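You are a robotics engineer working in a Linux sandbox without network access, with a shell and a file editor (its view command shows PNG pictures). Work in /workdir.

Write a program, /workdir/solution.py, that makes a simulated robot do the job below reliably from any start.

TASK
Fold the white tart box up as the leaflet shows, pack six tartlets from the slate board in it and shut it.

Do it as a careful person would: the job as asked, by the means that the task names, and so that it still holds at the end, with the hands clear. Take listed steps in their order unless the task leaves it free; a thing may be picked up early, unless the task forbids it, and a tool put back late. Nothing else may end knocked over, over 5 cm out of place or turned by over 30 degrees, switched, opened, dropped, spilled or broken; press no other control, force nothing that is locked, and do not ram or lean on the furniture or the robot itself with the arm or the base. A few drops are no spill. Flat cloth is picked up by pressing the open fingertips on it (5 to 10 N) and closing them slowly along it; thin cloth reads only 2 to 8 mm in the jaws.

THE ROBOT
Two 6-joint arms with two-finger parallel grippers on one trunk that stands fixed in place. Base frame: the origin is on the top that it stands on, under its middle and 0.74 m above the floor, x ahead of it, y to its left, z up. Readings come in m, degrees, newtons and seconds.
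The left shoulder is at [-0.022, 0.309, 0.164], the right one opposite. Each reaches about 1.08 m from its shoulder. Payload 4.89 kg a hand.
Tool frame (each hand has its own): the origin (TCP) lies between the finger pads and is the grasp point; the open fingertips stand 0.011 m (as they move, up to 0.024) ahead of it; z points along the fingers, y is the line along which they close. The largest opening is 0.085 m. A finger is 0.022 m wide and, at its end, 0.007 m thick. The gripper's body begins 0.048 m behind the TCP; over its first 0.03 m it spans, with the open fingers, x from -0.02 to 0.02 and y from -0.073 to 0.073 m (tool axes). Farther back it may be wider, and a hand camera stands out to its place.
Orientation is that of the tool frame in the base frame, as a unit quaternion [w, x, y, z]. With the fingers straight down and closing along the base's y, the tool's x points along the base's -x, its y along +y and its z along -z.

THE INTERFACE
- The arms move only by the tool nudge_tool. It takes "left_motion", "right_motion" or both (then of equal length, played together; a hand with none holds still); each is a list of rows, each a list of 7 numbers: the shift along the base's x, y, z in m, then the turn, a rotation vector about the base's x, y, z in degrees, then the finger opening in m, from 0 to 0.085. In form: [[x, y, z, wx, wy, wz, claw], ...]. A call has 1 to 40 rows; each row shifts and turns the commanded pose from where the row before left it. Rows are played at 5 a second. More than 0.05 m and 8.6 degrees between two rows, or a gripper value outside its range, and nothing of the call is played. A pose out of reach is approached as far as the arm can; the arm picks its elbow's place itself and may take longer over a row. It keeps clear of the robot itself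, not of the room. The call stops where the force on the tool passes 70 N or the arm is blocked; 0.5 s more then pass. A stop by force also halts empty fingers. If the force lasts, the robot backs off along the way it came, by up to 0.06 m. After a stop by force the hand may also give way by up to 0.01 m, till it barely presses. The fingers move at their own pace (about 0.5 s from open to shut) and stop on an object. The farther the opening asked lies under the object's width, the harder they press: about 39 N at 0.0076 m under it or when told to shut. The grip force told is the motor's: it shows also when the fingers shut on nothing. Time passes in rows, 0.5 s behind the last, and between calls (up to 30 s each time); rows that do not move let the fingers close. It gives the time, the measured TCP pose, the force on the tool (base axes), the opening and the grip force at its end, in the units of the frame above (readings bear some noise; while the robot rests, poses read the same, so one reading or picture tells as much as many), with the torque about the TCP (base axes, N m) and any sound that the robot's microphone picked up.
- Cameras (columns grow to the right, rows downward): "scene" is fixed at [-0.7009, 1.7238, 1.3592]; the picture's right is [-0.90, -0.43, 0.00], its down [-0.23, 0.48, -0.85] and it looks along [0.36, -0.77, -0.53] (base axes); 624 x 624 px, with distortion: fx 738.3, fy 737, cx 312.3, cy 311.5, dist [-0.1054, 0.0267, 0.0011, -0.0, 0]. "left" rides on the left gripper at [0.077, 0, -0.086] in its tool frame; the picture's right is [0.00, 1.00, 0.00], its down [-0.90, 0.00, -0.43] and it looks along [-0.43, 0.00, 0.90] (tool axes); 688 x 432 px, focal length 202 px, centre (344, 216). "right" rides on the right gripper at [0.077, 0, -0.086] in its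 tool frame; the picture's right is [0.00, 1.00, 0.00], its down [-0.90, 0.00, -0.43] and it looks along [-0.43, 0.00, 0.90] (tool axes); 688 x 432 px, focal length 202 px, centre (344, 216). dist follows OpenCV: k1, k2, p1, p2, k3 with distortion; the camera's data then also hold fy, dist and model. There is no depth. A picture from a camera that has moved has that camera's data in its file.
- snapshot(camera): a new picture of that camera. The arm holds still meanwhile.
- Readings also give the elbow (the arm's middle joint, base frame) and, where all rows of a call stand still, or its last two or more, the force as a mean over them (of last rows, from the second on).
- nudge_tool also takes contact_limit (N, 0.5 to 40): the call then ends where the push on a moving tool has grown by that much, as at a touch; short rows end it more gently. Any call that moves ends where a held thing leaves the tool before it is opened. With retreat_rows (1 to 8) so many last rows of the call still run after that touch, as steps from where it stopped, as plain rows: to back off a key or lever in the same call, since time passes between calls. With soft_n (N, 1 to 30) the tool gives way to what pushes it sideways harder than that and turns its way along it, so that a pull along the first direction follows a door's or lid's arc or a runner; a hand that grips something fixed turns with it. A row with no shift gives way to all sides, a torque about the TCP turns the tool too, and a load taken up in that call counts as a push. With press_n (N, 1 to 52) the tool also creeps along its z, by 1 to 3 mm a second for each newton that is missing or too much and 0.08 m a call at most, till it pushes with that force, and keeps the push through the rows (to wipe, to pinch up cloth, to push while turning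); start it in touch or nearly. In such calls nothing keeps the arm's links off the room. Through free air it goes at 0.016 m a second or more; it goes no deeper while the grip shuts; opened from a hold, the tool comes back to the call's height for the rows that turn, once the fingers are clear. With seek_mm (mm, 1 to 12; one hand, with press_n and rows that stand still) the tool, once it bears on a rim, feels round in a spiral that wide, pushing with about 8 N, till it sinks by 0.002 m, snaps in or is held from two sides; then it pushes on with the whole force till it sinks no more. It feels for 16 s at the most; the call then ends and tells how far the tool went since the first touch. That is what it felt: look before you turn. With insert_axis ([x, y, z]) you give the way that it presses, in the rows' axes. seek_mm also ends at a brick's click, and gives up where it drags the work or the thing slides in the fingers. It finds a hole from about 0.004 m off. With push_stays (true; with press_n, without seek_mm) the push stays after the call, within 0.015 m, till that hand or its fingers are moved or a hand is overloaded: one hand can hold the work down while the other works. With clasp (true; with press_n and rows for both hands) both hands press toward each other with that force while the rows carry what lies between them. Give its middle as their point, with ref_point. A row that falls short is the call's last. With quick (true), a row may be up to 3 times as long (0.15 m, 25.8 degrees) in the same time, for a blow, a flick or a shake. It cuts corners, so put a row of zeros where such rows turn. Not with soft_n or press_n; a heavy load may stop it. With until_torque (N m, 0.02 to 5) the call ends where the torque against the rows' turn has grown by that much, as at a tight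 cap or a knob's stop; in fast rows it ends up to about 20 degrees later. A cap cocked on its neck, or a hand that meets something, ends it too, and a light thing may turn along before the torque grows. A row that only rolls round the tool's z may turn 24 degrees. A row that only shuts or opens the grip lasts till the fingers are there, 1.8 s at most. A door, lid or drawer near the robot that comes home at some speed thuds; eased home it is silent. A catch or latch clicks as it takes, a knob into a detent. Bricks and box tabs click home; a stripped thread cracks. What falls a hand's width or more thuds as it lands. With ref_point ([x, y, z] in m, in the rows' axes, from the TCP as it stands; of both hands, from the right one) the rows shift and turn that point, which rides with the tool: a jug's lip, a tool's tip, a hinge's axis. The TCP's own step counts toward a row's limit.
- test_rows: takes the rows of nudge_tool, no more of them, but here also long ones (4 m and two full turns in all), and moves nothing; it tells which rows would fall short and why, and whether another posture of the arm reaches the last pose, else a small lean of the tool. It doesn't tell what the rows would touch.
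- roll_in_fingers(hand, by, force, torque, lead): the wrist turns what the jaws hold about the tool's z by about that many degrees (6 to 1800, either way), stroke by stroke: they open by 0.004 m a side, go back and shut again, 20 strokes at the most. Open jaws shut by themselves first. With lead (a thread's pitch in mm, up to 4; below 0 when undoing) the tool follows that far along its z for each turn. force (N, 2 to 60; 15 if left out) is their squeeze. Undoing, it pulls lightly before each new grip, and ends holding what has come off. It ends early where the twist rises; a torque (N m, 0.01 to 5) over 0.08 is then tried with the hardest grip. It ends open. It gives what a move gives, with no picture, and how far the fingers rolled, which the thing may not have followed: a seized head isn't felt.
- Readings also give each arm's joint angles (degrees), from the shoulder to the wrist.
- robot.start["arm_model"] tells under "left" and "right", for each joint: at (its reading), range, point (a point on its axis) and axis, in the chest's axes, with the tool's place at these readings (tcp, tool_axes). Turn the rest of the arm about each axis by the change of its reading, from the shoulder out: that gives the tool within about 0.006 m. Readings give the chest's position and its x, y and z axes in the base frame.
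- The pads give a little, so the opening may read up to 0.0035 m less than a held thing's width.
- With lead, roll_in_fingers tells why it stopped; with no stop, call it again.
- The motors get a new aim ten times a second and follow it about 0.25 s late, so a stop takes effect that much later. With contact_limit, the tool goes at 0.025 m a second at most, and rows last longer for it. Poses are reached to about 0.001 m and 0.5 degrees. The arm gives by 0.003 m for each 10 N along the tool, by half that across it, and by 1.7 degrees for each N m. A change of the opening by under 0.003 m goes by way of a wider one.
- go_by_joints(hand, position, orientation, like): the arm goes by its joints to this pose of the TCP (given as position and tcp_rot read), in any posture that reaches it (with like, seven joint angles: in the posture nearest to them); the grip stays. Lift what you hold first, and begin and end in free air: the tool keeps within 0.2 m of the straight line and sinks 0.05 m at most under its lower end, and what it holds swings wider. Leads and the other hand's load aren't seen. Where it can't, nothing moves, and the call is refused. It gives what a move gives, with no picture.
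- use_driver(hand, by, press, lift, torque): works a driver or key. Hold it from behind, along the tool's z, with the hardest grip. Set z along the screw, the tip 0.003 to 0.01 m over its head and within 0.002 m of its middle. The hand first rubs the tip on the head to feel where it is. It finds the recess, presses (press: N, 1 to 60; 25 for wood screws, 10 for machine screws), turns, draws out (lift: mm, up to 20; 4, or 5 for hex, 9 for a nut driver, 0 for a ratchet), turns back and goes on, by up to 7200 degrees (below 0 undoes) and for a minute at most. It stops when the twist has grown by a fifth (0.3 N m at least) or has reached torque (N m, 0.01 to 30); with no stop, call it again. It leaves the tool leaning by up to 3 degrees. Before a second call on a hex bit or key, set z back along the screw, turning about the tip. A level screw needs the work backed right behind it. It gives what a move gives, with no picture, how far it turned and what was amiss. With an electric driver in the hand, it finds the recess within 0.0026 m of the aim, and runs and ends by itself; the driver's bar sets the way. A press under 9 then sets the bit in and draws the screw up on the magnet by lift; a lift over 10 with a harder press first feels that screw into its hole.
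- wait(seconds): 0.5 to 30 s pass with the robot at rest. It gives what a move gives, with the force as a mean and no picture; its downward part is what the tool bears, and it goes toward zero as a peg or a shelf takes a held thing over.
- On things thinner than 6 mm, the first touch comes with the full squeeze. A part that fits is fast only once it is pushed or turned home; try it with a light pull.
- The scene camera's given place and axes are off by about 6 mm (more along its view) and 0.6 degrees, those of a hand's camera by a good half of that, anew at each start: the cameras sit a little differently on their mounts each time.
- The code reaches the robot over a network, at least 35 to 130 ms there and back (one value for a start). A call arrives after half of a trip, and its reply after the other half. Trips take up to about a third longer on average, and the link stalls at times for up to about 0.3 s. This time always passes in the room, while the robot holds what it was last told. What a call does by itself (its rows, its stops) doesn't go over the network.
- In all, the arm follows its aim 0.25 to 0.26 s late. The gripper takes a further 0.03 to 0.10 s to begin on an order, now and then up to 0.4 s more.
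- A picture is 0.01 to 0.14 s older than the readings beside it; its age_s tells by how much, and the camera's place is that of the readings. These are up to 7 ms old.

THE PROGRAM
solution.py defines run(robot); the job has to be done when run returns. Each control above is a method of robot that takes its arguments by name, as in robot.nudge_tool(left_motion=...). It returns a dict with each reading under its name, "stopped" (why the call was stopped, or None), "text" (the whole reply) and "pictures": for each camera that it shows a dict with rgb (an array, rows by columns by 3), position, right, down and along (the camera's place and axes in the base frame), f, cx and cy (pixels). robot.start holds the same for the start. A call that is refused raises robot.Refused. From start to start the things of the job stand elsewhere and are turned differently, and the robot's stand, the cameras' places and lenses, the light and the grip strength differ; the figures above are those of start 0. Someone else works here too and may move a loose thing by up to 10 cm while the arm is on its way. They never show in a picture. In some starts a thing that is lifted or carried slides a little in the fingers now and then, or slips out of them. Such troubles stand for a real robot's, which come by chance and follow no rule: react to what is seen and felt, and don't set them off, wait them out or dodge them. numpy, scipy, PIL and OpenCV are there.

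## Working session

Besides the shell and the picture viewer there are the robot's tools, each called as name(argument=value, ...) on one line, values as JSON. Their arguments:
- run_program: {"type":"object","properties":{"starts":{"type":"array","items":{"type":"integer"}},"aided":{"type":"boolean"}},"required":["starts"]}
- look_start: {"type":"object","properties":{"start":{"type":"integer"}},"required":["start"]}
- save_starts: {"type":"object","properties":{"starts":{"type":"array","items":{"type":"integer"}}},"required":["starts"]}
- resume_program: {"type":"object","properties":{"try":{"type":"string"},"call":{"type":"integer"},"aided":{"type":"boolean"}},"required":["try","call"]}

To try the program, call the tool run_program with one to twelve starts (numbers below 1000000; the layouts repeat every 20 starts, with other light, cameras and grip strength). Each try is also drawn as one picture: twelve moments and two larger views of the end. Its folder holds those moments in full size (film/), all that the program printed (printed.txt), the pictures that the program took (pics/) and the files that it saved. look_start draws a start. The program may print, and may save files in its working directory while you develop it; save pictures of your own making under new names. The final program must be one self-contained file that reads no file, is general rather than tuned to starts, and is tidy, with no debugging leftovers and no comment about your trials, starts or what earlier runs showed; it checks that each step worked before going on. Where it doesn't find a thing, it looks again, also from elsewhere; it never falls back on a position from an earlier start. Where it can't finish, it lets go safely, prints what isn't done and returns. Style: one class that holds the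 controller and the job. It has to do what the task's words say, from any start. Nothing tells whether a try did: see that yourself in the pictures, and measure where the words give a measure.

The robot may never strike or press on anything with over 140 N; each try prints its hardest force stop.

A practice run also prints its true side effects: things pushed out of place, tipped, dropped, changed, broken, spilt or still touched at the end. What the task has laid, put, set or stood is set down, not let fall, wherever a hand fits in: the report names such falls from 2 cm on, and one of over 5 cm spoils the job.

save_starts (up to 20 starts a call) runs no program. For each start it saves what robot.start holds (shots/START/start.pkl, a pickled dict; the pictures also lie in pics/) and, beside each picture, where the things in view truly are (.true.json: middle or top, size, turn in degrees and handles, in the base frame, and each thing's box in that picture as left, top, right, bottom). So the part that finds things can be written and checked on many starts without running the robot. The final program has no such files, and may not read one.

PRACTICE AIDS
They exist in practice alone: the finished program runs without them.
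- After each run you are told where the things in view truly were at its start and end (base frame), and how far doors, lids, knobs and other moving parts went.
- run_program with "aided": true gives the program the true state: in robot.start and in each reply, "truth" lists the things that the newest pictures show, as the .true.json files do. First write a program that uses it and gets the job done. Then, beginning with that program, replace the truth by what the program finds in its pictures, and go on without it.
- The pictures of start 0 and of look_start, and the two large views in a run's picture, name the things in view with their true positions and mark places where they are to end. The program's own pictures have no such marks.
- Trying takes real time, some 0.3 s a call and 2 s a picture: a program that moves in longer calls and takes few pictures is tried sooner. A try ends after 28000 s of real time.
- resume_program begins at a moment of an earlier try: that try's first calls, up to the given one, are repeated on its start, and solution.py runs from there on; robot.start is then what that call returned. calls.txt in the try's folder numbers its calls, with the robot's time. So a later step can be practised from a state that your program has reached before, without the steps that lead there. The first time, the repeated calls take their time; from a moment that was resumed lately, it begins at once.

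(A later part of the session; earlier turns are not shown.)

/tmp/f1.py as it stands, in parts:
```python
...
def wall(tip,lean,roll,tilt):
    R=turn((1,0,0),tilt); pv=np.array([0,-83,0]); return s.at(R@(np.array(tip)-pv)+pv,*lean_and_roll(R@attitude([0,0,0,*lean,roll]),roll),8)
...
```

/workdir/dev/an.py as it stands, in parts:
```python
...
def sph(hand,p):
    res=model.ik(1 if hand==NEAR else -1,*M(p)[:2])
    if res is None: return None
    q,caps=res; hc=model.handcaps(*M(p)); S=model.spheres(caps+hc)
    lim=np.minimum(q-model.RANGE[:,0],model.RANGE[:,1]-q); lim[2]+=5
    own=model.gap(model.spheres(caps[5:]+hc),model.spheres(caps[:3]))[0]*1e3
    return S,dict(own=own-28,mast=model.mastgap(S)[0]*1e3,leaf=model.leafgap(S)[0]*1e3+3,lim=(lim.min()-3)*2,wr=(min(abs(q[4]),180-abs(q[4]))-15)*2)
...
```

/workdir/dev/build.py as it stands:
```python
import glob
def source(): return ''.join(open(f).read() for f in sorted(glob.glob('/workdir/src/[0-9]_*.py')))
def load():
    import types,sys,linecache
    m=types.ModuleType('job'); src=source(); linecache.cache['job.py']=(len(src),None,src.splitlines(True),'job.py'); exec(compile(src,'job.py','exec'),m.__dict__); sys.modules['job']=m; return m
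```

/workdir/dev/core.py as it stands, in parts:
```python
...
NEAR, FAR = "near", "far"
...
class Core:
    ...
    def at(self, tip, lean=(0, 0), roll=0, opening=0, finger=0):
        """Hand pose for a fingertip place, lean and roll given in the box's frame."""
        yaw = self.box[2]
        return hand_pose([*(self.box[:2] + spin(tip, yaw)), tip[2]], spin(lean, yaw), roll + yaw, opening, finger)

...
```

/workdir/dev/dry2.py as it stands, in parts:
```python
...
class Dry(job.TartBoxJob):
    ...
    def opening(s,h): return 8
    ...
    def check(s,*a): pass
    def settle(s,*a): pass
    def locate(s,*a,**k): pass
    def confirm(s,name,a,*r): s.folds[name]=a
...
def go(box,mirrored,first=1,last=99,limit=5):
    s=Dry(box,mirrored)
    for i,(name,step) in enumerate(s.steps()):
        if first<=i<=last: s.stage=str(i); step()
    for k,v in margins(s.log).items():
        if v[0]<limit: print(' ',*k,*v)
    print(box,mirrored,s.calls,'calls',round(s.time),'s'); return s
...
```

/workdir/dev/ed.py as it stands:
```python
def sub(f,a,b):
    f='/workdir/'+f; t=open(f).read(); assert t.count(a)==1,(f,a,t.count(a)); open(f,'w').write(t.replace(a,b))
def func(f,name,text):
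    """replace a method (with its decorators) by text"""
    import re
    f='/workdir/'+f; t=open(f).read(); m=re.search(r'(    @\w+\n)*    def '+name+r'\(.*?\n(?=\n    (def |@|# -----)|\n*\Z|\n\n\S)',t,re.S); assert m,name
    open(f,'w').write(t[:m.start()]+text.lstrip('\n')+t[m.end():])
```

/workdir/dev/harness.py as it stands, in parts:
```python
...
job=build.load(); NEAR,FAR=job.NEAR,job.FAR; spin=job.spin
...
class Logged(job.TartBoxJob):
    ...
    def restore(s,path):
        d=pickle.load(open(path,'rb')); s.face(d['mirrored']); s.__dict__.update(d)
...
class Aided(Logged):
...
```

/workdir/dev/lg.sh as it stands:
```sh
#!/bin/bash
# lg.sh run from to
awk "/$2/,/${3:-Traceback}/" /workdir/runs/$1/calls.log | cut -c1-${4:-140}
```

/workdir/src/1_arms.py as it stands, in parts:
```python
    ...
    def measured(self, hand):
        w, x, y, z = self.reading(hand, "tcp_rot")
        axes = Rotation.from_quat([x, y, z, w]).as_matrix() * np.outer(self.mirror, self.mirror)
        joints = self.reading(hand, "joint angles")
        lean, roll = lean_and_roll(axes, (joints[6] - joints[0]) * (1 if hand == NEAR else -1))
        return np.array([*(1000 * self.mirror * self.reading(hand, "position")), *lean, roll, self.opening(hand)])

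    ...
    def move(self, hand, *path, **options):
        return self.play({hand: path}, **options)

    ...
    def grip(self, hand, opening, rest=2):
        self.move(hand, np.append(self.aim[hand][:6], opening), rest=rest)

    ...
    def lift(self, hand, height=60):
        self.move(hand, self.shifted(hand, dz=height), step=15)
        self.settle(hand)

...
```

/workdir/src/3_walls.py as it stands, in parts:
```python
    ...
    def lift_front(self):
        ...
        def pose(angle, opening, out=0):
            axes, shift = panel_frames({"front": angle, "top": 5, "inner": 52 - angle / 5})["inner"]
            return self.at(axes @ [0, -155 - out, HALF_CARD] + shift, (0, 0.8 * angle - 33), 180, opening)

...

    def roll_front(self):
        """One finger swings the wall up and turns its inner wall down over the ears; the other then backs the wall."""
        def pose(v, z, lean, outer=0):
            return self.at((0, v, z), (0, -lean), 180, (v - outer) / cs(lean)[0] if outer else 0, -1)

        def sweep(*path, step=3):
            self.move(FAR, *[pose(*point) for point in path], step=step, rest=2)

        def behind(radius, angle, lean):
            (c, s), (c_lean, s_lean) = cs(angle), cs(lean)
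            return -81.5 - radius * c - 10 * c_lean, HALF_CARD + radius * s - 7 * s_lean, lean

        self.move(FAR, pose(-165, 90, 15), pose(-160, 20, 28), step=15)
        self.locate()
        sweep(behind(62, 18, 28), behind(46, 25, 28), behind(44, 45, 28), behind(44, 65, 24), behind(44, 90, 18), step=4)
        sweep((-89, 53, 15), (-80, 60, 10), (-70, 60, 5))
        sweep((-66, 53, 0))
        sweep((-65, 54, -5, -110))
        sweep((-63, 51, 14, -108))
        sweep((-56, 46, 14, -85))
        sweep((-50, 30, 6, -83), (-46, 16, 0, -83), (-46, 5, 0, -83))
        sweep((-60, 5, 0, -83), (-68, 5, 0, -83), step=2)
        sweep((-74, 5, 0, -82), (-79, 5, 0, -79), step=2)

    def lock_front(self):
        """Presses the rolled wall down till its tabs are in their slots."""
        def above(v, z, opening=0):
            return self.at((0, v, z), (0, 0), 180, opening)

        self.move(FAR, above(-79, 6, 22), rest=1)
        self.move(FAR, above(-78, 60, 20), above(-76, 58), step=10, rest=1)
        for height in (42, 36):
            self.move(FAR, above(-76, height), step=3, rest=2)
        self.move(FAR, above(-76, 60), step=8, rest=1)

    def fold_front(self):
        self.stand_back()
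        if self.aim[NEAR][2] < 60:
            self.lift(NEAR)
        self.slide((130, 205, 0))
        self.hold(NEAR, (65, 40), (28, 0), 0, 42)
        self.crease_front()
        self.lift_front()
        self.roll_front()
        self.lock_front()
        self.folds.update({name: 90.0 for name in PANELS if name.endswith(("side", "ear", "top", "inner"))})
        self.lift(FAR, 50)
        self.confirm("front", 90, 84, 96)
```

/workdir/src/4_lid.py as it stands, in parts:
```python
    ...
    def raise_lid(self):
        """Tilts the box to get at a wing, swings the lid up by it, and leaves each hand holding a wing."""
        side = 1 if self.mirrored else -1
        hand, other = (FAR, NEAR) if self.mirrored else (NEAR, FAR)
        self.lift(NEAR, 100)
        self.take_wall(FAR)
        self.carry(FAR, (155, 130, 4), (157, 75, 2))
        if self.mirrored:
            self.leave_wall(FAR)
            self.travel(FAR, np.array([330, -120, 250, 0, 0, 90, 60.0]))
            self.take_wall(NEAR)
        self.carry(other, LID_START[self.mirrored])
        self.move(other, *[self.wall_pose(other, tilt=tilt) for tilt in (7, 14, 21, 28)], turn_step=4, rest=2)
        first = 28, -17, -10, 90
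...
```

```bash
cd /workdir; cat > solution.py <<'EOF'
import sys; sys.path.insert(0,'/workdir/dev')
from harness import *
cs=job.cs
def run(robot):
    s=Aided(robot); s.restore('../058_start1/state_214.pkl'); s.n=269
    s.aim={h:s.measured(h) for h in (NEAR,FAR)}; s.box=np.array([132.4,207.4,-0.9])
    def pose(v, z, lean, outer=0):
        return s.at((0, v, z), (0, -lean), 180, (v - outer) / cs(lean)[0] if outer else 0, -1)
    def sweep(*path, step=3):
        s.move(FAR, *[pose(*point) for point in path], step=step, rest=2)
    def mid(z,w,v=-78.5): return s.at((0,v,z),(0,0),180,w)
    sweep((-48, 36, 8, -83), (-40, 24, 0, -83), (-42, 15, 0, -83))
    sweep((-60, 15, 0, -83), (-68, 15, 0, -83), step=2)
    s.move(FAR,mid(15,9),mid(15,5),rest=2)
    for z in (12,9,6,3): s.move(FAR,mid(z,5),step=1.5,rest=2)
    s.move(FAR,mid(3,12),rest=2)
    s.move(FAR,mid(16,12),step=4,rest=2)
    s.move(FAR,mid(16,0),rest=2)
    for z in (13,10,7,4): s.move(FAR,mid(z,0),step=1.5,rest=2)
    s.move(FAR,mid(4,12),rest=2)
    s.move(FAR,mid(6,22),rest=2)
EOF
grep -n "^2[67]" runs/060_start1/calls.txt | head -12 | cut -c1-150; head -3 runs/060_start1/calls.txt | cut -c1-150
```

```text
26:26 41.2 s snapshot
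27:27 41.2 s snapshot
260:260 424.6 s nudge_tool
261:261 427.1 s nudge_tool
262:262 427.2 s snapshot
263:263 427.2 s snapshot
264:264 432.8 s nudge_tool
265:265 436.6 s nudge_tool
266:266 438.3 s nudge_tool
267:267 440.7 s nudge_tool
268:268 442.6 s nudge_tool
269:269 444.6 s nudge_tool
1 1.2 s nudge_tool
2 4.5 s nudge_tool
3 4.6 s snapshot
```

resume_program(try="060_start1", call=269, aided=true)

```text
start 1: the program ran to its end; ended at 471 s after 16 calls; force stops 0; side effects: tart box is still touched; tart box inner is still touched; picture: runs/061_start1/film.png
truly, at the start (base frame, m): white tart box middle [0.157, 0.199, 0.002], turned -21.0 degrees; tartlet middle [0.057, -0.235, 0.021], turned -104.0 degrees; white tart box inside top [0.157, 0.201, 0.003], turned -21.0 degrees; tartlet middle [0.129, -0.264, 0.021], turned 162.0 degrees; tartlet middle [0.087, -0.16, 0.021], turned -57.0 degrees; tartlet middle [0.159, -0.19, 0.021], turned -151.0 degrees; tart box leaflet middle [0.468, 0.132, 0.133], turned -105.0 degrees; white tart box right front ear middle [0.238, 0.053, 0.002], turned to -0.0 degrees (shut 90.0, open 0.0); white tart box right side middle [0.277, 0.153, 0.002], turned to 0.0 degrees (shut 90.0, open 0.0); white tart box right back ear middle [0.314, 0.25, 0.002], turned to 0.0 degrees (shut 90.0, open 0.0)
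truly, at the end (base frame, m): white tart box middle [0.132, 0.207, 0.001], turned -1.0 degrees; white tart box inside top [0.132, 0.209, 0.003], turned -1.0 degrees; tartlet middle [0.129, -0.264, 0.021], turned 162.0 degrees; tartlet middle [0.231, -0.219, 0.021], turned 115.0 degrees; white tart box inner wall middle [0.131, 0.135, 0.029], turned to 116.1 degrees (shut 90.0, open 0.0); white tart box front wall middle [0.131, 0.125, 0.024], turned to 89.7 degrees (shut 90.0, open 0.0); white tart box wall top middle [0.131, 0.128, 0.049], turned to 52.3 degrees (shut 90.0, open 0.0); white tart box right back ear middle [0.215, 0.286, 0.025], turned to 85.0 degrees (shut 90.0, open 0.0); white tart box right side middle [0.239, 0.205, 0.024], turned to 87.7 degrees (shut 90.0, open 0.0); white tart box right front ear middle [0.21, 0.127, 0.025], turned to 89.6 degrees (shut 90.0, open 0.0); white tart box left front ear middle [0.052, 0.13, 0.025], turned to 89.6 degrees (shut 90.0, open 0.0); white tart box back wall middle [0.134, 0.311, 0.002], turned to 0.4 degrees (shut 90.0, open 0.0); white tart box left side middle [0.025, 0.209, 0.024], turned to 87.8 degrees (shut 90.0, open 0.0); white tart box left back ear middle [0.051, 0.289, 0.025], turned to 84.8 degrees (shut 90.0, open 0.0); white tart box right lid wing middle [0.254, 0.411, 0.002], turned to 0.0 degrees (shut 90.0, open 0.0); white tart box lid middle [0.135, 0.41, 0.002], turned to -0.4 degrees (shut 90.0, open 0.0)
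truly, parts that move: white tart box right front ear turns from 90 (shut) to 0 (open) degrees: -0 at the start, -0 to 91.1 on the way, 89.6 at the end; white tart box right side turns from 90 (shut) to 0 (open) degrees: 0 at the start, 0 to 87.9 on the way, 87.7 at the end; white tart box right back ear turns from 90 (shut) to 0 (open) degrees: 0 at the start, 0 to 85.1 on the way, 85 at the end; white tart box left side turns from 90 (shut) to 0 (open) degrees: 82.1 at the start, 81.6 to 87.9 on the way, 87.8 at the end; white tart box left back ear turns from 90 (shut) to 0 (open) degrees: 84.9 at the start, 84.8 to 84.9 on the way, 84.8 at the end; white tart box left front ear turns from 90 (shut) to 0 (open) degrees: 84.4 at the start, 84.3 to 91.1 on the way, 89.6 at the end; white tart box back wall turns from 90 (shut) to 0 (open) degrees: 0.1 at the start, -0 to 0.4 on the way, 0.4 at the end; white tart box front wall turns from 90 (shut) to 0 (open) degrees: 0 at the start, -0.1 to 90.6 on the way, 89.7 at the end
```

```bash
cd /workdir; cut -c1-170 runs/061_start1/calls.log
```

```text
270   f[0,-61,21] F[-2,-2,22] w46.1 miss5 IW=111 WT=20 FW=91 RF=91 LF=91 box[131.6, 207.4, -0.9] 
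271   f[0,-72,18] F[0,9,8] w22.6 miss4 IW=118 WT=38 RS=86 RF=90 LF=90 LS=86 
272   f[0,-78,14] F[0,5,1] w10.3 IW=122 WT=55 
273   f[0,-79,14] F[-3,-3,6] w9.4 IW=121 WT=58 RS=88 LS=88 
274   f[1,-79,13] F[-1,-8,15] w9.2 miss4 WT=60 
275   f[1,-79,11] F[-1,-4,15] w9.2 miss5 IW=119 
276   f[1,-79,7] F[0,-6,16] w9.2 miss4  
277   f[1,-77,4] F[1,3,1] w12.1 IW=121 WT=54 
278   f[1,-77,14] F[0,5,-2] w12.4 WT=52 
279   f[1,-79,14] F[2,-2,0] w8.9 WT=58 
280   f[1,-79,14] F[4,-2,5] w8.9  
281   f[1,-79,14] F[5,-7,13] w8.9 miss4  
282   f[1,-79,14] F[2,-7,20] w8.9 miss7 WT=59 
283   f[1,-79,14] F[3,-12,28] w8.9 miss10  
284   f[0,-78,3] F[1,3,2] w12.5 WT=54 
285   f[0,-78,4] F[-1,2,-1] w22.0 IW=116 WT=52 
```

```bash
cd /workdir; cat dev/dry2.py | head -60; cat > solution.py <<'EOF'
import sys; sys.path.insert(0,'/workdir/dev')
from harness import *
cs=job.cs
def run(robot):
    s=Aided(robot); s.restore('../058_start1/state_214.pkl'); s.n=269
    s.aim={h:s.measured(h) for h in (NEAR,FAR)}; s.box=np.array([132.4,207.4,-0.9])
    def pose(v, z, lean, outer=0):
        return s.at((0, v, z), (0, -lean), 180, (v - outer) / cs(lean)[0] if outer else 0, -1)
    def sweep(*path, step=3):
        s.move(FAR, *[pose(*point) for point in path], step=step, rest=2)
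    def mid(z,w,v=-78.3): return s.at((0,v,z),(0,0),180,w)
    sweep((-52, 38, 8, -83), (-53, 29, 3, -83))
    sweep((-60, 22, 0, -83))
    sweep((-68, 18, 0, -83), step=2)
    s.move(FAR,mid(16,9),rest=2)
    s.lift(NEAR,70)
    def top(z,v=-78): return s.at((-75,v,z),(-18,0),0)
    s.move(NEAR,s.at((-60,30,80),(0,0),0),top(75),top(62),rest=1,step=25); s.settle(NEAR)
    for z in (50,46,42,38): s.move(NEAR,top(z),step=2,rest=2)
    s.move(NEAR,top(70),step=8,rest=1)
    s.move(FAR,mid(16,26),rest=2)
    s.move(FAR,mid(70,26),step=10,rest=2)
EOF
```

```text
import sys; sys.path.insert(0,'/workdir/dev')
from an import *
import build,inspect
job=build.load()
SH={'base':'base','front':'FW','top':'WT','inner':'IW','back':'BW','lid':'LID','flap':'FL','right side':'RS','left side':'LS','right front ear':'RF','left front ear':'LF','right back ear':'RB','left back ear':'LB','right wing':'RW','left wing':'LW'}
class Dry(job.TartBoxJob):
    def __init__(s,box,mirrored=False):
        s.mirrored=mirrored; s.mirror=np.ones(3); s.arm={NEAR:'left',FAR:'right'}; s.reply={'stopped':None}; s.log=[]; s.box=np.array(box,float); s.folds=dict.fromkeys(job.PANELS,0.); s.heard=''
        s.aim={NEAR:job.NEAR_PARK.copy(),FAR:np.array([170,130,190,0,0,90,0.])}; s.now=dict(s.aim); s.stage=''; s.temp={}; s.tarts=[np.array(t,float) for t in[(216,-138),(140,-152),(231,-216),(63,-167),(155,-231),(78,-246)]]
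        model.LEAFSIDE=-1 if mirrored else 1
    def measured(s,h): return s.now[h].copy()
    def opening(s,h): return 8
    def force(s,h): return np.array([10.,10,3])
    def check(s,*a): pass
    def settle(s,*a): pass
    def locate(s,*a,**k): pass
    def confirm(s,name,a,*r): s.folds[name]=a
    def view(s,h): pass
    def calibrate(s,v): pass
    def find_tartlets(s): return s.tarts
    def pack_one(s,p,*a): super().pack_one(p,*a); s.tarts=[t for t in s.tarts if t is not p]
    def touch_down(s,h,p,l,r): s.travel(h,s.at((*p,14),l,r),110); s.move(h,s.at((*p,4),l,r))
    def catch_edge(s,hand,pose,w,out,push): s.move(hand,job.raised(pose(w+7,0,2),-1)); return 0,-1
    def panel_pose(s,panel,folds,*a,**k):
        p=super().panel_pose(panel,folds,*a,**k); s.temp[tuple(np.round(p,3))]=({**s.folds,**folds},s.box.copy()); return p
    def send(s,poses,options):
        fn=[f.function for f in inspect.stack(0)[2:9] if f.function not in('move','play','<module>','<lambda>','run','settle','dry','go')][::-1]
        n=len(next(iter(poses.values())))
        for i in range(1,n):
            for h,p in poses.items(): s.now[h]=p[i]
            key=[s.temp[k] for h in poses if (k:=tuple(np.round(s.now[h],3))) in s.temp]
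            if i%2==0 or i==n-1 or key: s.log.append((s.stage+':'+'/'.join(fn[1:3]),list(poses),dict(s.now),key[0] if key else None))
        s.calls=getattr(s,'calls',0)+1; s.time=getattr(s,'time',0)+n*.2+.4
def margins(log):
    out={}
    for name,hands,now,state in log:
        S={h:sph(h,now[h]) for h in now}; m={}
        for h in hands:
            if S[h] is None: m[h,'ik']=-999
            else: m.update({(h,k):v for k,v in S[h][1].items()})
        if all(S.values()):
            m[hands[0],'NF']=model.gap(S[NEAR][0],S[FAR][0])[0]*1e3-8
            if state:
                C=card.cloud(state[1],{SH[k]:v for k,v in state[0].items()},['BW','LID','FL','LW','RW']); X=np.vstack(list(C.values()))[::3]/1000
                for h in now:
                    P,r,I=S[h][0]; k=I<8; m[h,'armcard']=(np.linalg.norm(P[k][:,None]-X[None],axis=2)-r[k][:,None]).min()*1e3
                m['card','mast']=model.mastgap((X,0*X[:,0],0*X[:,0]))[0]*1e3+10
        for k,v in m.items():
            if v<out.get((name,*k),(999,))[0]: out[(name,*k)]=(round(v),np.round(now.get(k[0],now[FAR])).astype(int).tolist())
    return out
def go(box,mirrored,first=1,last=99,limit=5):
    s=Dry(box,mirrored)
    for i,(name,step) in enumerate(s.steps()):
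        if first<=i<=last: s.stage=str(i); step()
    for k,v in margins(s.log).items():
        if v[0]<limit: print(' ',*k,*v)
    print(box,mirrored,s.calls,'calls',round(s.time),'s'); return s
if __name__=='__main__':
    go((66,167,-11),False,limit=0); go((33,199,12),True,limit=0)
```

resume_program(try="060_start1", call=269, aided=true)

```text
start 1: the program crashed; ended at 458 s after 9 calls; force stops 0; side effects: tart box front is still touched; tart box inner is still touched; picture: runs/062_start1/film.png
truly, at the start (base frame, m): white tart box middle [0.157, 0.199, 0.002], turned -21.0 degrees; tartlet middle [0.057, -0.235, 0.021], turned -104.0 degrees; white tart box inside top [0.157, 0.201, 0.003], turned -21.0 degrees; tartlet middle [0.129, -0.264, 0.021], turned 162.0 degrees; tartlet middle [0.087, -0.16, 0.021], turned -57.0 degrees; tartlet middle [0.159, -0.19, 0.021], turned -151.0 degrees; tart box leaflet middle [0.468, 0.132, 0.133], turned -105.0 degrees; white tart box right front ear middle [0.238, 0.053, 0.002], turned to -0.0 degrees (shut 90.0, open 0.0); white tart box right side middle [0.277, 0.153, 0.002], turned to 0.0 degrees (shut 90.0, open 0.0); white tart box right back ear middle [0.314, 0.25, 0.002], turned to 0.0 degrees (shut 90.0, open 0.0)
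truly, at the end (base frame, m): white tart box middle [0.132, 0.207, 0.002], turned -1.0 degrees; white tart box inside top [0.132, 0.209, 0.003], turned -1.0 degrees; tartlet middle [0.129, -0.264, 0.021], turned 162.0 degrees; tartlet middle [0.231, -0.219, 0.021], turned 115.0 degrees; white tart box wall top middle [0.131, 0.129, 0.049], turned to 53.3 degrees (shut 90.0, open 0.0); white tart box inner wall middle [0.131, 0.134, 0.028], turned to 121.2 degrees (shut 90.0, open 0.0); white tart box front wall middle [0.13, 0.126, 0.024], turned to 90.5 degrees (shut 90.0, open 0.0); white tart box right front ear middle [0.209, 0.128, 0.025], turned to 89.9 degrees (shut 90.0, open 0.0); white tart box left front ear middle [0.052, 0.13, 0.025], turned to 89.9 degrees (shut 90.0, open 0.0); white tart box right back ear middle [0.215, 0.286, 0.025], turned to 85.0 degrees (shut 90.0, open 0.0); white tart box right side middle [0.239, 0.206, 0.024], turned to 87.6 degrees (shut 90.0, open 0.0); white tart box back wall middle [0.134, 0.312, 0.002], turned to 0.3 degrees (shut 90.0, open 0.0); white tart box left side middle [0.024, 0.209, 0.024], turned to 87.6 degrees (shut 90.0, open 0.0); white tart box left back ear middle [0.051, 0.289, 0.025], turned to 84.8 degrees (shut 90.0, open 0.0); white tart box lid middle [0.135, 0.411, 0.002], turned to -0.3 degrees (shut 90.0, open 0.0); white tart box right lid wing middle [0.255, 0.412, 0.002], turned to 0.0 degrees (shut 90.0, open 0.0)
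truly, parts that move: white tart box right front ear turns from 90 (shut) to 0 (open) degrees: -0 at the start, -0 to 91.1 on the way, 89.9 at the end; white tart box right side turns from 90 (shut) to 0 (open) degrees: 0 at the start, 0 to 87.6 on the way, 87.6 at the end; white tart box right back ear turns from 90 (shut) to 0 (open) degrees: 0 at the start, 0 to 85 on the way, 85 at the end; white tart box wall top turns from 90 (shut) to 0 (open) degrees: 10.9 at the start, 10.9 to 53.3 on the way, 53.3 at the end; white tart box inner wall turns from 90 (shut) to 0 (open) degrees: 94.8 at the start, 94.8 to 122.7 on the way, 121.2 at the end; white tart box front wall turns from 90 (shut) to 0 (open) degrees: 86.9 at the start, 86.9 to 90.7 on the way, 90.5 at the end; white tart box left front ear turns from 90 (shut) to 0 (open) degrees: 89 at the start, 89 to 91.1 on the way, 89.9 at the end; white tart box back wall turns from 90 (shut) to 0 (open) degrees: 0.4 at the start, 0.3 to 0.4 on the way, 0.3 at the end
Traceback (most recent call last):
  File "solution.py", line 18, in run
    s.move(NEAR,s.at((-60,30,80),(0,0),0),top(75),top(62),rest=1,step=25); s.settle(NEAR)
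                                                                           ~~~~~~~~^^^^^^
  File "/workdir/dev/harness.py", line 49, in settle
    m=s.miss(h); t=s.reply['time_s']; n=s.n; super().settle(h); s.n+=1
                                             ~~~~~~~~~~~~~~^^^
  File "job.py", line 230, in settle
    self.check(self.miss(hand) < 4, "a hand does not reach its place")
    ~~~~~~~~~~^^^^^^^^^^^^^^^^^^^^^^^^^^^^^^^^^^^^^^^^^^^^^^^^^^^^^^^^
  File "job.py", line 266, in check
    raise RuntimeError(complaint)
RuntimeError: a hand does not reach its place
```

```bash
cd /workdir; cut -c1-170 runs/062_start1/calls.log
```

```text
270   f[0,-67,34] F[1,-2,16] w31.7 miss5 WT=16 IW=108 FW=91 RF=91 LF=91 box[131.6, 207.4, -0.9] 
271   f[0,-69,29] F[-1,0,22] w27.0 miss7 WT=22 IW=115 
272   f[0,-74,22] F[0,2,16] w19.1 miss4 WT=35 IW=122 RS=86 RF=90 LF=90 LS=86 
273   f[0,-76,18] F[0,-1,13] w12.8 WT=49 
274 lift:233  n[61,38,65] F[1,0,0] w0.0 miss13 WT=52 
276   n[17,37,77] F[0,0,0] w0.0 miss157  
277 settle:229  n[15,36,76] F[0,0,0] w0.0 miss155 WT=53 
```

```bash
cd /workdir; cat > /tmp/e.py <<'EOF'
import sys; sys.path.insert(0,'/workdir/dev')
from ed import *
f='src/3_walls.py'
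sub(f,"(0, 0.8 * angle - 33), 180, opening)","(0, 0.8 * angle - 33), 0, opening)")
func(f,'roll_front','''
    def roll_front(self):
        """One finger swings the wall up and turns its inner wall down over the ears; the other then backs the wall."""
        def pose(v, z, lean, outer=0):
            return self.at((0, v, z), (0, -lean), 0, (v - outer) / cs(lean)[0] if outer else 0, 1)

        def sweep(*path, step=3):
            self.move(FAR, *[pose(*point) for point in path], step=step, rest=1)

        def behind(radius, angle, lean):
            (c, s), (c_lean, s_lean) = cs(angle), cs(lean)
            return -81.5 - radius * c - 10 * c_lean, HALF_CARD + radius * s - 7 * s_lean, lean

        self.move(FAR, pose(-165, 90, 15), pose(-160, 20, 28), step=15)
        self.locate()
        sweep(behind(62, 18, 28), behind(46, 25, 28), behind(44, 45, 28), behind(44, 65, 24), behind(44, 90, 18), step=4)
        sweep((-89, 53, 15), (-80, 60, 10), (-70, 60, 5), (-66, 53, 0))
        sweep((-65, 54, -5, -110), (-63, 51, 14, -108), (-56, 46, 14, -85))
        sweep((-52, 38, 8, -83), (-53, 29, 3, -83), (-60, 22, 0, -83), (-68, 18, 0, -83), (-74, 16, 0, -83), step=2)
        self.check(self.opening(FAR) < 16, "the inner wall does not go down")
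''')
func(f,'lock_front','''
    def lock_front(self):
        """While the far hand keeps the roll together, the near hand presses it down till its tabs click home."""
        def above(height):
            return self.at((85, -78, height), (20, 0), -90)

        self.lift(NEAR, 70)
        self.move(NEAR, above(75), above(62), step=25)
        self.settle(NEAR)
        self.heard = ""
        for height in (50, 46, 42, 38):
            self.move(NEAR, above(height), step=2, rest=2)
        self.move(NEAR, above(70), self.at((110, -40, 110), (20, 0), -90), step=12)
        self.grip(FAR, 26, rest=1)
        self.lift(FAR, 70)
''')
sub(f,'''        self.lift(FAR, 50)
        self.confirm("front"''','''        self.confirm("front"''')
EOF
python /tmp/e.py; cat > solution.py <<'EOF'
import sys; sys.path.insert(0,'/workdir/dev')
from harness import *
def run(robot):
    s=Aided(robot); s.restore('../058_start1/state_214.pkl'); s.go(9)
EOF
cd dev; python dry2.py
```

```text
  3: near leaf -3 [275, 172, 27, 8, -2, -11, 0]
  9:lock_front near NF -10 [223, 127, 77, 20, 0, -90, 0]
  10:take_wall/travel far NF -22 [179, 127, 110, 10, 0, 180, 30]
  10:take_wall far NF -25 [179, 127, 71, 10, 0, 180, 30]
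  10:take_wall/grip far NF -22 [179, 127, 37, 10, 0, 180, 0]
  10:carry far NF -9 [187, 109, 37, 10, 0, 181, 0]
  10: far leaf -6 [206, -68, 35, 10, -28, 182, 0]
  10:leave_wall/grip far leaf -1 [209, -32, 38, 10, 0, 180, 28]
  12: far leaf -2 [211, 162, 189, -15, -84, 171, 0]
(66, 167, -11) False 295 calls 747 s
  9:lock_front near NF -10 [223, 127, 77, 20, 0, -90, 0]
  10:take_wall/travel far NF -22 [179, 127, 110, 10, 0, 180, 30]
  10:take_wall far NF -25 [179, 127, 71, 10, 0, 180, 30]
  10:take_wall/grip far NF -22 [179, 127, 37, 10, 0, 180, 0]
  10:carry far NF -9 [187, 109, 37, 10, 0, 181, 0]
(33, 199, 12) True 302 calls 765 s
```

```bash
cd /workdir/dev; cat an.py | head -40; cat > /tmp/t.py <<'EOF'
import sys; sys.path.insert(0,'/workdir/dev')
from dry2 import *
for mir in (False,True):
  s=Dry((130,205,0),mir)
  far=s.at((0,-78.5,16),(0,0),0,10)
  for u in (85,92):
    for lean in ((20,0),(28,0),(25,12),(20,20)):
      for roll in (-90,-45,0):
        n=s.at((u,-78,46),lean,roll); A=sph(NEAR,n);B=sph(FAR,far); g=model.gap(A[0],B[0])
        if not mir or roll==-90: print(mir,u,lean,roll,round(g[0]*1e3),g[1],g[2],{k:round(v) for k,v in A[1].items()})
print({k:round(v) for k,v in B[1].items()})
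EOF
python /tmp/t.py | head -26
```

```text
import sys; sys.path.insert(0,'/workdir/dev')
from core import *; import model, pickle
def M(p): return (p[:3]/1000,attitude(p),p[6]/1000)
def mg(near=None,far=None): return model.margins(None if near is None else M(near),None if far is None else M(far))
if __name__=='__main__':
    L=pickle.load(open(sys.argv[1]+'/log.pkl','rb')); calls=[int(a) for a in sys.argv[2:]]
    for st,n,h,part,other,box in L:
        if n in calls:
            for i in sorted({len(part)//3,2*len(part)//3,len(part)-1}):
                p=part[i]; print(n,i,h,np.round(p).astype(int).tolist(),mg(p,other) if h==NEAR else mg(other,p))
import card
def sph(hand,p):
    res=model.ik(1 if hand==NEAR else -1,*M(p)[:2])
    if res is None: return None
    q,caps=res; hc=model.handcaps(*M(p)); S=model.spheres(caps+hc)
    lim=np.minimum(q-model.RANGE[:,0],model.RANGE[:,1]-q); lim[2]+=5
    own=model.gap(model.spheres(caps[5:]+hc),model.spheres(caps[:3]))[0]*1e3
    return S,dict(own=own-28,mast=model.mastgap(S)[0]*1e3,leaf=model.leafgap(S)[0]*1e3+3,lim=(lim.min()-3)*2,wr=(min(abs(q[4]),180-abs(q[4]))-15)*2)
class F(Core):
    def __init__(s,box): s.box=np.array(box,float)
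def best(hand,make,leans,rolls,others=(),extra=None,top=3,cap=25):
    res=[]
    O=[sph(FAR if hand==NEAR else NEAR,o)[0] for o in others]
    for l in leans:
        for r in rolls:
            worst={}
            for i,p in enumerate(make(l,r)):
                x=sph(hand,p)
                if x is None: worst={'ik':-999}; break
                S,m=x
                if O: m['NF']=min(model.gap(S,o)[0]*1e3 for o in O)-8
                if extra and min(m.values())>-10: m.update(extra(i,p))
                for k,v in m.items(): worst[k]=min(worst.get(k,999),v)
                if min(worst.values())<-25: break
            res.append((min(min(worst.values()),cap)-0.05*np.hypot(*l),l,r,{k:round(v) for k,v in worst.items() if v<40}))
    res.sort(key=lambda x:-x[0]); return [(l,r,m) for _,l,r,m in res[:top]]
LEANS=[(a,b) for a in range(-30,31,10) for b in range(-30,31,10) if np.hypot(a,b)<37]
def earpath(s,sg,end,l,roll,z):
    out=[]
    for deg in(-25,20,60,100,145):
False 85 (20, 0) -90 -2 11 14 {'own': 135, 'mast': 169, 'leaf': 29, 'lim': 60, 'wr': 131}
False 85 (20, 0) -45 21 6 7 {'own': 134, 'mast': 163, 'leaf': 45, 'lim': 60, 'wr': 131}
False 85 (20, 0) 0 -8 13 7 {'own': 135, 'mast': 163, 'leaf': 36, 'lim': 60, 'wr': 131}
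False 85 (28, 0) -90 13 11 14 {'own': 152, 'mast': 176, 'leaf': 16, 'lim': 68, 'wr': 125}
False 85 (28, 0) -45 32 11 14 {'own': 145, 'mast': 175, 'leaf': 27, 'lim': 68, 'wr': 125}
False 85 (28, 0) 0 12 13 7 {'own': 152, 'mast': 176, 'leaf': 19, 'lim': 68, 'wr': 125}
False 85 (25, 12) -90 12 11 14 {'own': 115, 'mast': 169, 'leaf': 22, 'lim': 52, 'wr': 111}
False 85 (25, 12) -45 23 11 14 {'own': 107, 'mast': 169, 'leaf': 38, 'lim': 52, 'wr': 111}
False 85 (25, 12) 0 11 13 7 {'own': 115, 'mast': 169, 'leaf': 27, 'lim': 52, 'wr': 111}
False 85 (20, 20) -90 13 11 14 {'own': 79, 'mast': 166, 'leaf': 30, 'lim': 39, 'wr': 102}
False 85 (20, 20) -45 14 11 14 {'own': 77, 'mast': 166, 'leaf': 45, 'lim': 39, 'wr': 102}
False 85 (20, 20) 0 10 13 7 {'own': 79, 'mast': 166, 'leaf': 38, 'lim': 39, 'wr': 102}
False 92 (20, 0) -90 5 11 14 {'own': 138, 'mast': 174, 'leaf': 23, 'lim': 62, 'wr': 131}
False 92 (20, 0) -45 26 6 7 {'own': 138, 'mast': 169, 'leaf': 39, 'lim': 62, 'wr': 131}
False 92 (20, 0) 0 -1 13 7 {'own': 138, 'mast': 169, 'leaf': 30, 'lim': 62, 'wr': 131}
False 92 (28, 0) -90 20 11 14 {'own': 155, 'mast': 175, 'leaf': 10, 'lim': 69, 'wr': 126}
False 92 (28, 0) -45 38 11 14 {'own': 150, 'mast': 175, 'leaf': 21, 'lim': 69, 'wr': 126}
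False 92 (28, 0) 0 18 13 14 {'own': 155, 'mast': 175, 'leaf': 12, 'lim': 69, 'wr': 126}
False 92 (25, 12) -90 19 11 14 {'own': 119, 'mast': 168, 'leaf': 16, 'lim': 54, 'wr': 111}
False 92 (25, 12) -45 30 11 14 {'own': 113, 'mast': 168, 'leaf': 31, 'lim': 54, 'wr': 111}
False 92 (25, 12) 0 17 13 7 {'own': 119, 'mast': 168, 'leaf': 21, 'lim': 54, 'wr': 111}
False 92 (20, 20) -90 18 11 14 {'own': 83, 'mast': 166, 'leaf': 24, 'lim': 41, 'wr': 102}
False 92 (20, 20) -45 21 11 14 {'own': 83, 'mast': 166, 'leaf': 38, 'lim': 41, 'wr': 102}
False 92 (20, 20) 0 15 13 7 {'own': 83, 'mast': 166, 'leaf': 31, 'lim': 41, 'wr': 102}
True 85 (20, 0) -90 -2 11 14 {'own': 135, 'mast': 169, 'leaf': 76, 'lim': 60, 'wr': 131}
True 85 (28, 0) -90 13 11 14 {'own': 152, 'mast': 176, 'leaf': 79, 'lim': 68, 'wr': 125}
```

```bash
cd /workdir; cat > /tmp/e.py <<'EOF'
import sys; sys.path.insert(0,'/workdir/dev')
from ed import *
f='src/3_walls.py'
sub(f,"self.at((85, -78, height), (20, 0), -90)","self.at((82, -78, height), (24, 0), -45)")
sub(f,"for height in (50, 46, 42, 38):","for height in (53, 49, 45, 42):")
sub(f,"self.move(NEAR, above(75), above(62), step=25)","self.move(NEAR, above(80), above(66), step=25)")
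sub(f,"self.move(NEAR, above(70), self.at((110, -40, 110), (20, 0), -90), step=12)","self.move(NEAR, above(75), self.at((65, 40, 120), (28, 0), 0), step=20)")
sub('src/4_lid.py',"        self.lift(NEAR, 100)\n","")
EOF
python /tmp/e.py; cd dev; python dry2.py
```

```text
  3: near leaf -3 [275, 172, 27, 8, -2, -11, 0]
  10: far leaf -6 [206, -68, 35, 10, -28, 182, 0]
  10:leave_wall/grip far leaf -1 [209, -32, 38, 10, 0, 180, 28]
  12: far leaf -2 [211, 162, 189, -15, -84, 171, 0]
(66, 167, -11) False 294 calls 746 s
(33, 199, 12) True 301 calls 764 s
```

resume_program(try="058_start1", call=214, aided=true)

```text
start 1: the program ran to its end; ended at 447 s after 53 calls; force stops 0; side effects: tart box is still touched; tart box front is still touched; tart box inner is still touched; picture: runs/063_start1/film.png
truly, at the start (base frame, m): white tart box middle [0.157, 0.199, 0.002], turned -21.0 degrees; tartlet middle [0.057, -0.235, 0.021], turned -104.0 degrees; white tart box inside top [0.157, 0.201, 0.003], turned -21.0 degrees; tartlet middle [0.129, -0.264, 0.021], turned 162.0 degrees; tartlet middle [0.087, -0.16, 0.021], turned -57.0 degrees; tartlet middle [0.159, -0.19, 0.021], turned -151.0 degrees; tart box leaflet middle [0.468, 0.132, 0.133], turned -105.0 degrees; white tart box right front ear middle [0.238, 0.053, 0.002], turned to -0.0 degrees (shut 90.0, open 0.0); white tart box right side middle [0.277, 0.153, 0.002], turned to 0.0 degrees (shut 90.0, open 0.0); white tart box right back ear middle [0.314, 0.25, 0.002], turned to 0.0 degrees (shut 90.0, open 0.0)
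truly, at the end (base frame, m): white tart box middle [0.132, 0.206, 0.001], turned -1.0 degrees; white tart box inside top [0.132, 0.208, 0.003], turned -1.0 degrees; tartlet middle [0.129, -0.264, 0.021], turned 162.0 degrees; tartlet middle [0.231, -0.219, 0.021], turned 115.0 degrees; white tart box wall top middle [0.13, 0.126, 0.05], turned to 30.1 degrees (shut 90.0, open 0.0); white tart box inner wall middle [0.131, 0.14, 0.034], turned to 116.7 degrees (shut 90.0, open 0.0); white tart box front wall middle [0.13, 0.125, 0.024], turned to 89.4 degrees (shut 90.0, open 0.0); white tart box right back ear middle [0.216, 0.285, 0.026], turned to 85.0 degrees (shut 90.0, open 0.0); white tart box right side middle [0.24, 0.204, 0.024], turned to 85.1 degrees (shut 90.0, open 0.0); white tart box right front ear middle [0.21, 0.127, 0.026], turned to 89.5 degrees (shut 90.0, open 0.0); white tart box left front ear middle [0.05, 0.129, 0.026], turned to 89.5 degrees (shut 90.0, open 0.0); white tart box back wall middle [0.134, 0.311, 0.002], turned to 0.4 degrees (shut 90.0, open 0.0); white tart box left side middle [0.023, 0.208, 0.024], turned to 85.1 degrees (shut 90.0, open 0.0); white tart box left back ear middle [0.05, 0.288, 0.026], turned to 84.9 degrees (shut 90.0, open 0.0); white tart box right lid wing middle [0.255, 0.41, 0.002], turned to 0.0 degrees (shut 90.0, open 0.0); white tart box lid middle [0.136, 0.41, 0.002], turned to -0.3 degrees (shut 90.0, open 0.0)
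truly, parts that move: white tart box right front ear turns from 90 (shut) to 0 (open) degrees: -0 at the start, -0 to 89.5 on the way, 89.5 at the end; white tart box right side turns from 90 (shut) to 0 (open) degrees: 0 at the start, 0 to 85.1 on the way, 85.1 at the end; white tart box right back ear turns from 90 (shut) to 0 (open) degrees: 0 at the start, 0 to 85.1 on the way, 85 at the end; white tart box left side turns from 90 (shut) to 0 (open) degrees: 82.1 at the start, 81.6 to 85.1 on the way, 85.1 at the end; white tart box left back ear turns from 90 (shut) to 0 (open) degrees: 84.9 at the start, 84.9 to 84.9 on the way, 84.9 at the end; white tart box left front ear turns from 90 (shut) to 0 (open) degrees: 84.4 at the start, 84.3 to 89.5 on the way, 89.5 at the end; white tart box back wall turns from 90 (shut) to 0 (open) degrees: 0.1 at the start, 0 to 0.4 on the way, 0.4 at the end; white tart box front wall turns from 90 (shut) to 0 (open) degrees: 0 at the start, -0.1 to 89.4 on the way, 89.4 at the end
FAILED rolling the front wall RuntimeError('the inner wall does not go down') call 267 198 s real
```

```bash
cd /workdir; dev/lg.sh 063_start1 'roll_front' 'XXX' 150
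```

```text
261 roll_front<fold_front:481  f[1,-161,19] F[0,-1,1] w0.3  
   locate [131.6, 206.8, -1.1] was [131.4, 208.0, -1.1]
264 sweep<roll_front:475  f[1,-93,44] F[-2,-3,0] w0.3 IW=51 FW=87 RF=89 LF=89 
265 sweep<roll_front:475  f[1,-68,56] F[1,-1,3] w0.3 IW=82 WT=9 
266 sweep<roll_front:475  f[0,-72,45] F[0,-1,5] w29.7 IW=96 FW=84 RS=82 
267 sweep<roll_front:475  f[1,-72,26] F[-1,14,18] w22.6 miss11 WT=30 IW=117 FW=89 RS=85 LS=85 
Traceback (most recent call last):
  File "/workdir/dev/harness.py", line 66, in go
    if first<=i<=last: s.mark(f'{i} {name}'); step()
                                              ~~~~^^
  File "job.py", line 512, in fold_front
    self.roll_front()
    ~~~~~~~~~~~~~~~^^
  File "job.py", line 487, in roll_front
    self.check(self.opening(FAR) < 16, "the inner wall does not go down")
    ~~~~~~~~~~^^^^^^^^^^^^^^^^^^^^^^^^^^^^^^^^^^^^^^^^^^^^^^^^^^^^^^^^^^^
  File "job.py", line 266, in check
    raise RuntimeError(complaint)
RuntimeError: the inner wall does not go down
```

```bash
cd /workdir; cat > solution.py <<'EOF'
import sys; sys.path.insert(0,'/workdir/dev')
from harness import *
cs=job.cs
def run(robot):
    s=Aided(robot); s.restore('../058_start1/state_214.pkl'); s.n=264
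    s.aim={h:s.measured(h) for h in (NEAR,FAR)}; s.box=np.array([131.6, 206.8, -1.1])
    def pose(v, z, lean, outer=0):
        return s.at((0, v, z), (0, -lean), 0, (v - outer) / cs(lean)[0] if outer else 0, 1)
    def sweep(*path, step=3):
        s.move(FAR, *[pose(*point) for point in path], step=step, rest=2)
    sweep((-87.5,45,45)); sweep((-82,54,45))
    for p in ((-79,52,45),(-76.5,49.5,45),(-73.5,47.5,40),(-73.5,44,20),(-74,41,5)): sweep(p,step=1.5)
    sweep((-66,50,0)); sweep((-62,52,-5,-118)); sweep((-61,49,16,-116)); sweep((-54,44,14,-85))
    sweep((-51,38,8,-83),(-52,29,3,-83)); sweep((-58,21,0,-83),(-66,15,0,-83)); sweep((-74,13,0,-83))
    s.lock_front()
EOF
```

```text
(no output)
```

resume_program(try="063_start1", call=264, aided=true)

```text
start 1: the program ran to its end; ended at 489 s after 30 calls; force stops 0; side effects: none; picture: runs/064_start1/film.png
truly, at the start (base frame, m): white tart box middle [0.157, 0.199, 0.002], turned -21.0 degrees; tartlet middle [0.057, -0.235, 0.021], turned -104.0 degrees; white tart box inside top [0.157, 0.201, 0.003], turned -21.0 degrees; tartlet middle [0.129, -0.264, 0.021], turned 162.0 degrees; tartlet middle [0.087, -0.16, 0.021], turned -57.0 degrees; tartlet middle [0.159, -0.19, 0.021], turned -151.0 degrees; tart box leaflet middle [0.468, 0.132, 0.133], turned -105.0 degrees; white tart box right front ear middle [0.238, 0.053, 0.002], turned to -0.0 degrees (shut 90.0, open 0.0); white tart box right side middle [0.277, 0.153, 0.002], turned to 0.0 degrees (shut 90.0, open 0.0); white tart box right back ear middle [0.314, 0.25, 0.002], turned to 0.0 degrees (shut 90.0, open 0.0)
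truly, at the end (base frame, m): white tart box middle [0.133, 0.223, 0.002], turned -1.0 degrees; white tart box inside top [0.133, 0.225, 0.003], turned -1.0 degrees; tartlet middle [0.129, -0.264, 0.021], turned 162.0 degrees; tartlet middle [0.087, -0.16, 0.021], turned -57.0 degrees; tartlet middle [0.231, -0.219, 0.021], turned 115.0 degrees; tartlet middle [0.201, -0.293, 0.021], turned 68.0 degrees; tartlet middle [0.159, -0.19, 0.021], turned -151.0 degrees; white tart box inner wall middle [0.131, 0.13, 0.066], turned to 57.0 degrees (shut 90.0, open 0.0); white tart box wall top middle [0.131, 0.119, 0.044], turned to 4.5 degrees (shut 90.0, open 0.0); white tart box front wall middle [0.131, 0.131, 0.022], turned to 61.8 degrees (shut 90.0, open 0.0); white tart box left front ear middle [0.05, 0.145, 0.028], turned to 86.6 degrees (shut 90.0, open 0.0); white tart box right front ear middle [0.213, 0.142, 0.028], turned to 87.2 degrees (shut 90.0, open 0.0); white tart box right side middle [0.243, 0.221, 0.024], turned to 81.1 degrees (shut 90.0, open 0.0); white tart box right back ear middle [0.22, 0.302, 0.028], turned to 84.8 degrees (shut 90.0, open 0.0); white tart box left side middle [0.023, 0.226, 0.024], turned to 81.1 degrees (shut 90.0, open 0.0); white tart box back wall middle [0.135, 0.328, 0.002], turned to 0.0 degrees (shut 90.0, open 0.0)
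truly, parts that move: white tart box right front ear turns from 90 (shut) to 0 (open) degrees: -0 at the start, -0 to 152 on the way, 87.2 at the end; white tart box right side turns from 90 (shut) to 0 (open) degrees: 0 at the start, 0 to 81.8 on the way, 81.1 at the end; white tart box right back ear turns from 90 (shut) to 0 (open) degrees: 0 at the start, 0 to 85.1 on the way, 84.8 at the end; white tart box left side turns from 90 (shut) to 0 (open) degrees: 82.1 at the start, 62.7 to 82.1 on the way, 81.1 at the end; white tart box left back ear turns from 90 (shut) to 0 (open) degrees: 84.9 at the start, 84.7 to 84.9 on the way, 84.7 at the end; white tart box left front ear turns from 90 (shut) to 0 (open) degrees: 84.4 at the start, 84.3 to 151.9 on the way, 86.6 at the end; white tart box back wall turns from 90 (shut) to 0 (open) degrees: 0.1 at the start, -1 to 0.4 on the way, 0 at the end; white tart box front wall turns from 90 (shut) to 0 (open) degrees: 0 at the start, -0.1 to 109.7 on the way, 61.8 at the end
```

```bash
cd /workdir; cut -c1-170 runs/064_start1/calls.log
```

```text
265   f[-1,-87,45] F[0,-3,1] w0.0 WT=4 IW=51 FW=88 LF=89 RF=89 box[131.6, 206.6, -0.9] 
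266   f[0,-83,54] F[0,-2,1] w0.0 LS=81 
267   f[0,-80,53] F[0,-4,7] w0.0 WT=5 FW=92 RS=81 LF=103 RF=103 
268   f[0,-79,52] F[0,-6,11] w0.0 FW=94 LF=120 RF=121 
269   f[-1,-76,49] F[1,-5,6] w0.0 WT=7 FW=100 RS=75 RF=145 LF=137 LS=72 
270   f[0,-75,45] F[0,-8,6] w0.0 FW=104 RS=70 RF=150 LF=148 LS=70 
271   f[0,-74,45] F[0,-5,12] w0.0 miss4 WT=9 IW=56 FW=107 RS=67 LF=150 LS=67 
272   f[0,-70,48] F[-1,-10,0] w0.0 FW=110 RS=63 RF=152 LF=152 LS=63 
273   f[-1,-89,55] F[0,-1,3] w58.8 WT=5 FW=98 RS=65 LF=116 RF=116 LS=65 
274   f[-1,-89,43] F[-1,-1,5] w61.3 IW=65 FW=86 RS=67 LF=97 RF=98 LS=68 
275   f[-1,-69,42] F[-2,-1,5] w36.8 IW=70 FW=90 RS=70 LF=106 RF=107 LS=71 
276   f[-1,-68,29] F[0,-2,7] w37.6 FW=95 RS=73 LF=112 RF=112 LS=73 
277   f[-1,-69,28] F[-6,8,23] w36.0 miss12 IW=71 !! (right hand): the held thing left the tool; the commanded pose is now the
278   f[-1,-70,26] F[-7,4,24] w37.2 miss10 WT=7 RS=75 LS=75 
279   f[-1,-71,27] F[-1,-2,8] w36.0 miss14 IW=74 FW=94 LF=106 RF=106 !! (right hand): the held thing left the tool; the commanded pose is now the
280   f[-1,-74,22] F[-1,-1,6] w35.3 miss9 WT=8 IW=85 FW=88 RS=79 LF=89 RF=89 LS=79 !! (right hand): the held thing left the tool; the commanded pose is now the
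281   f[-1,-77,17] F[-4,3,10] w36.3 FW=85 IW=94 
282 lift<lock_front:233  n[62,40,67] F[-1,0,-1] w0.1 miss11 IW=95 
284 lock_front:495  n[82,-79,66] F[0,1,0] w0.1 box[132.2, 205.6, -1.3] 
286 lock_front:499  n[82,-79,57] F[-4,1,16] w0.1 miss4  
287 lock_front:499  n[82,-79,57] F[-6,1,30] w0.1 miss8 WT=10 
288 lock_front:499  n[82,-80,56] F[-11,0,40] w0.1 miss11 RS=81 LS=81 
289 lock_front:499  n[83,-80,56] F[-15,-1,51] w0.1 miss14 box[133.2, 205.8, -1.6]t2 
290 lock_front:500  n[65,40,121] F[0,1,0] w0.1  
291 grip<lock_front:214  f[1,-78,17] F[0,0,3] w36.0  
292 lift<lock_front:233  f[-1,-80,52] F[0,-1,3] w29.1 miss32 IW=75 WT=7 FW=66 LF=87 RF=87 box[132.6, 217.2, -1.1] !! (right hand): the held thing left the tool; the comma
293 lift<lock_front:233  f[1,-78,82] F[0,-1,0] w26.5 IW=57 WT=4 FW=62 box[133.2, 223.4, -1.3] 
```

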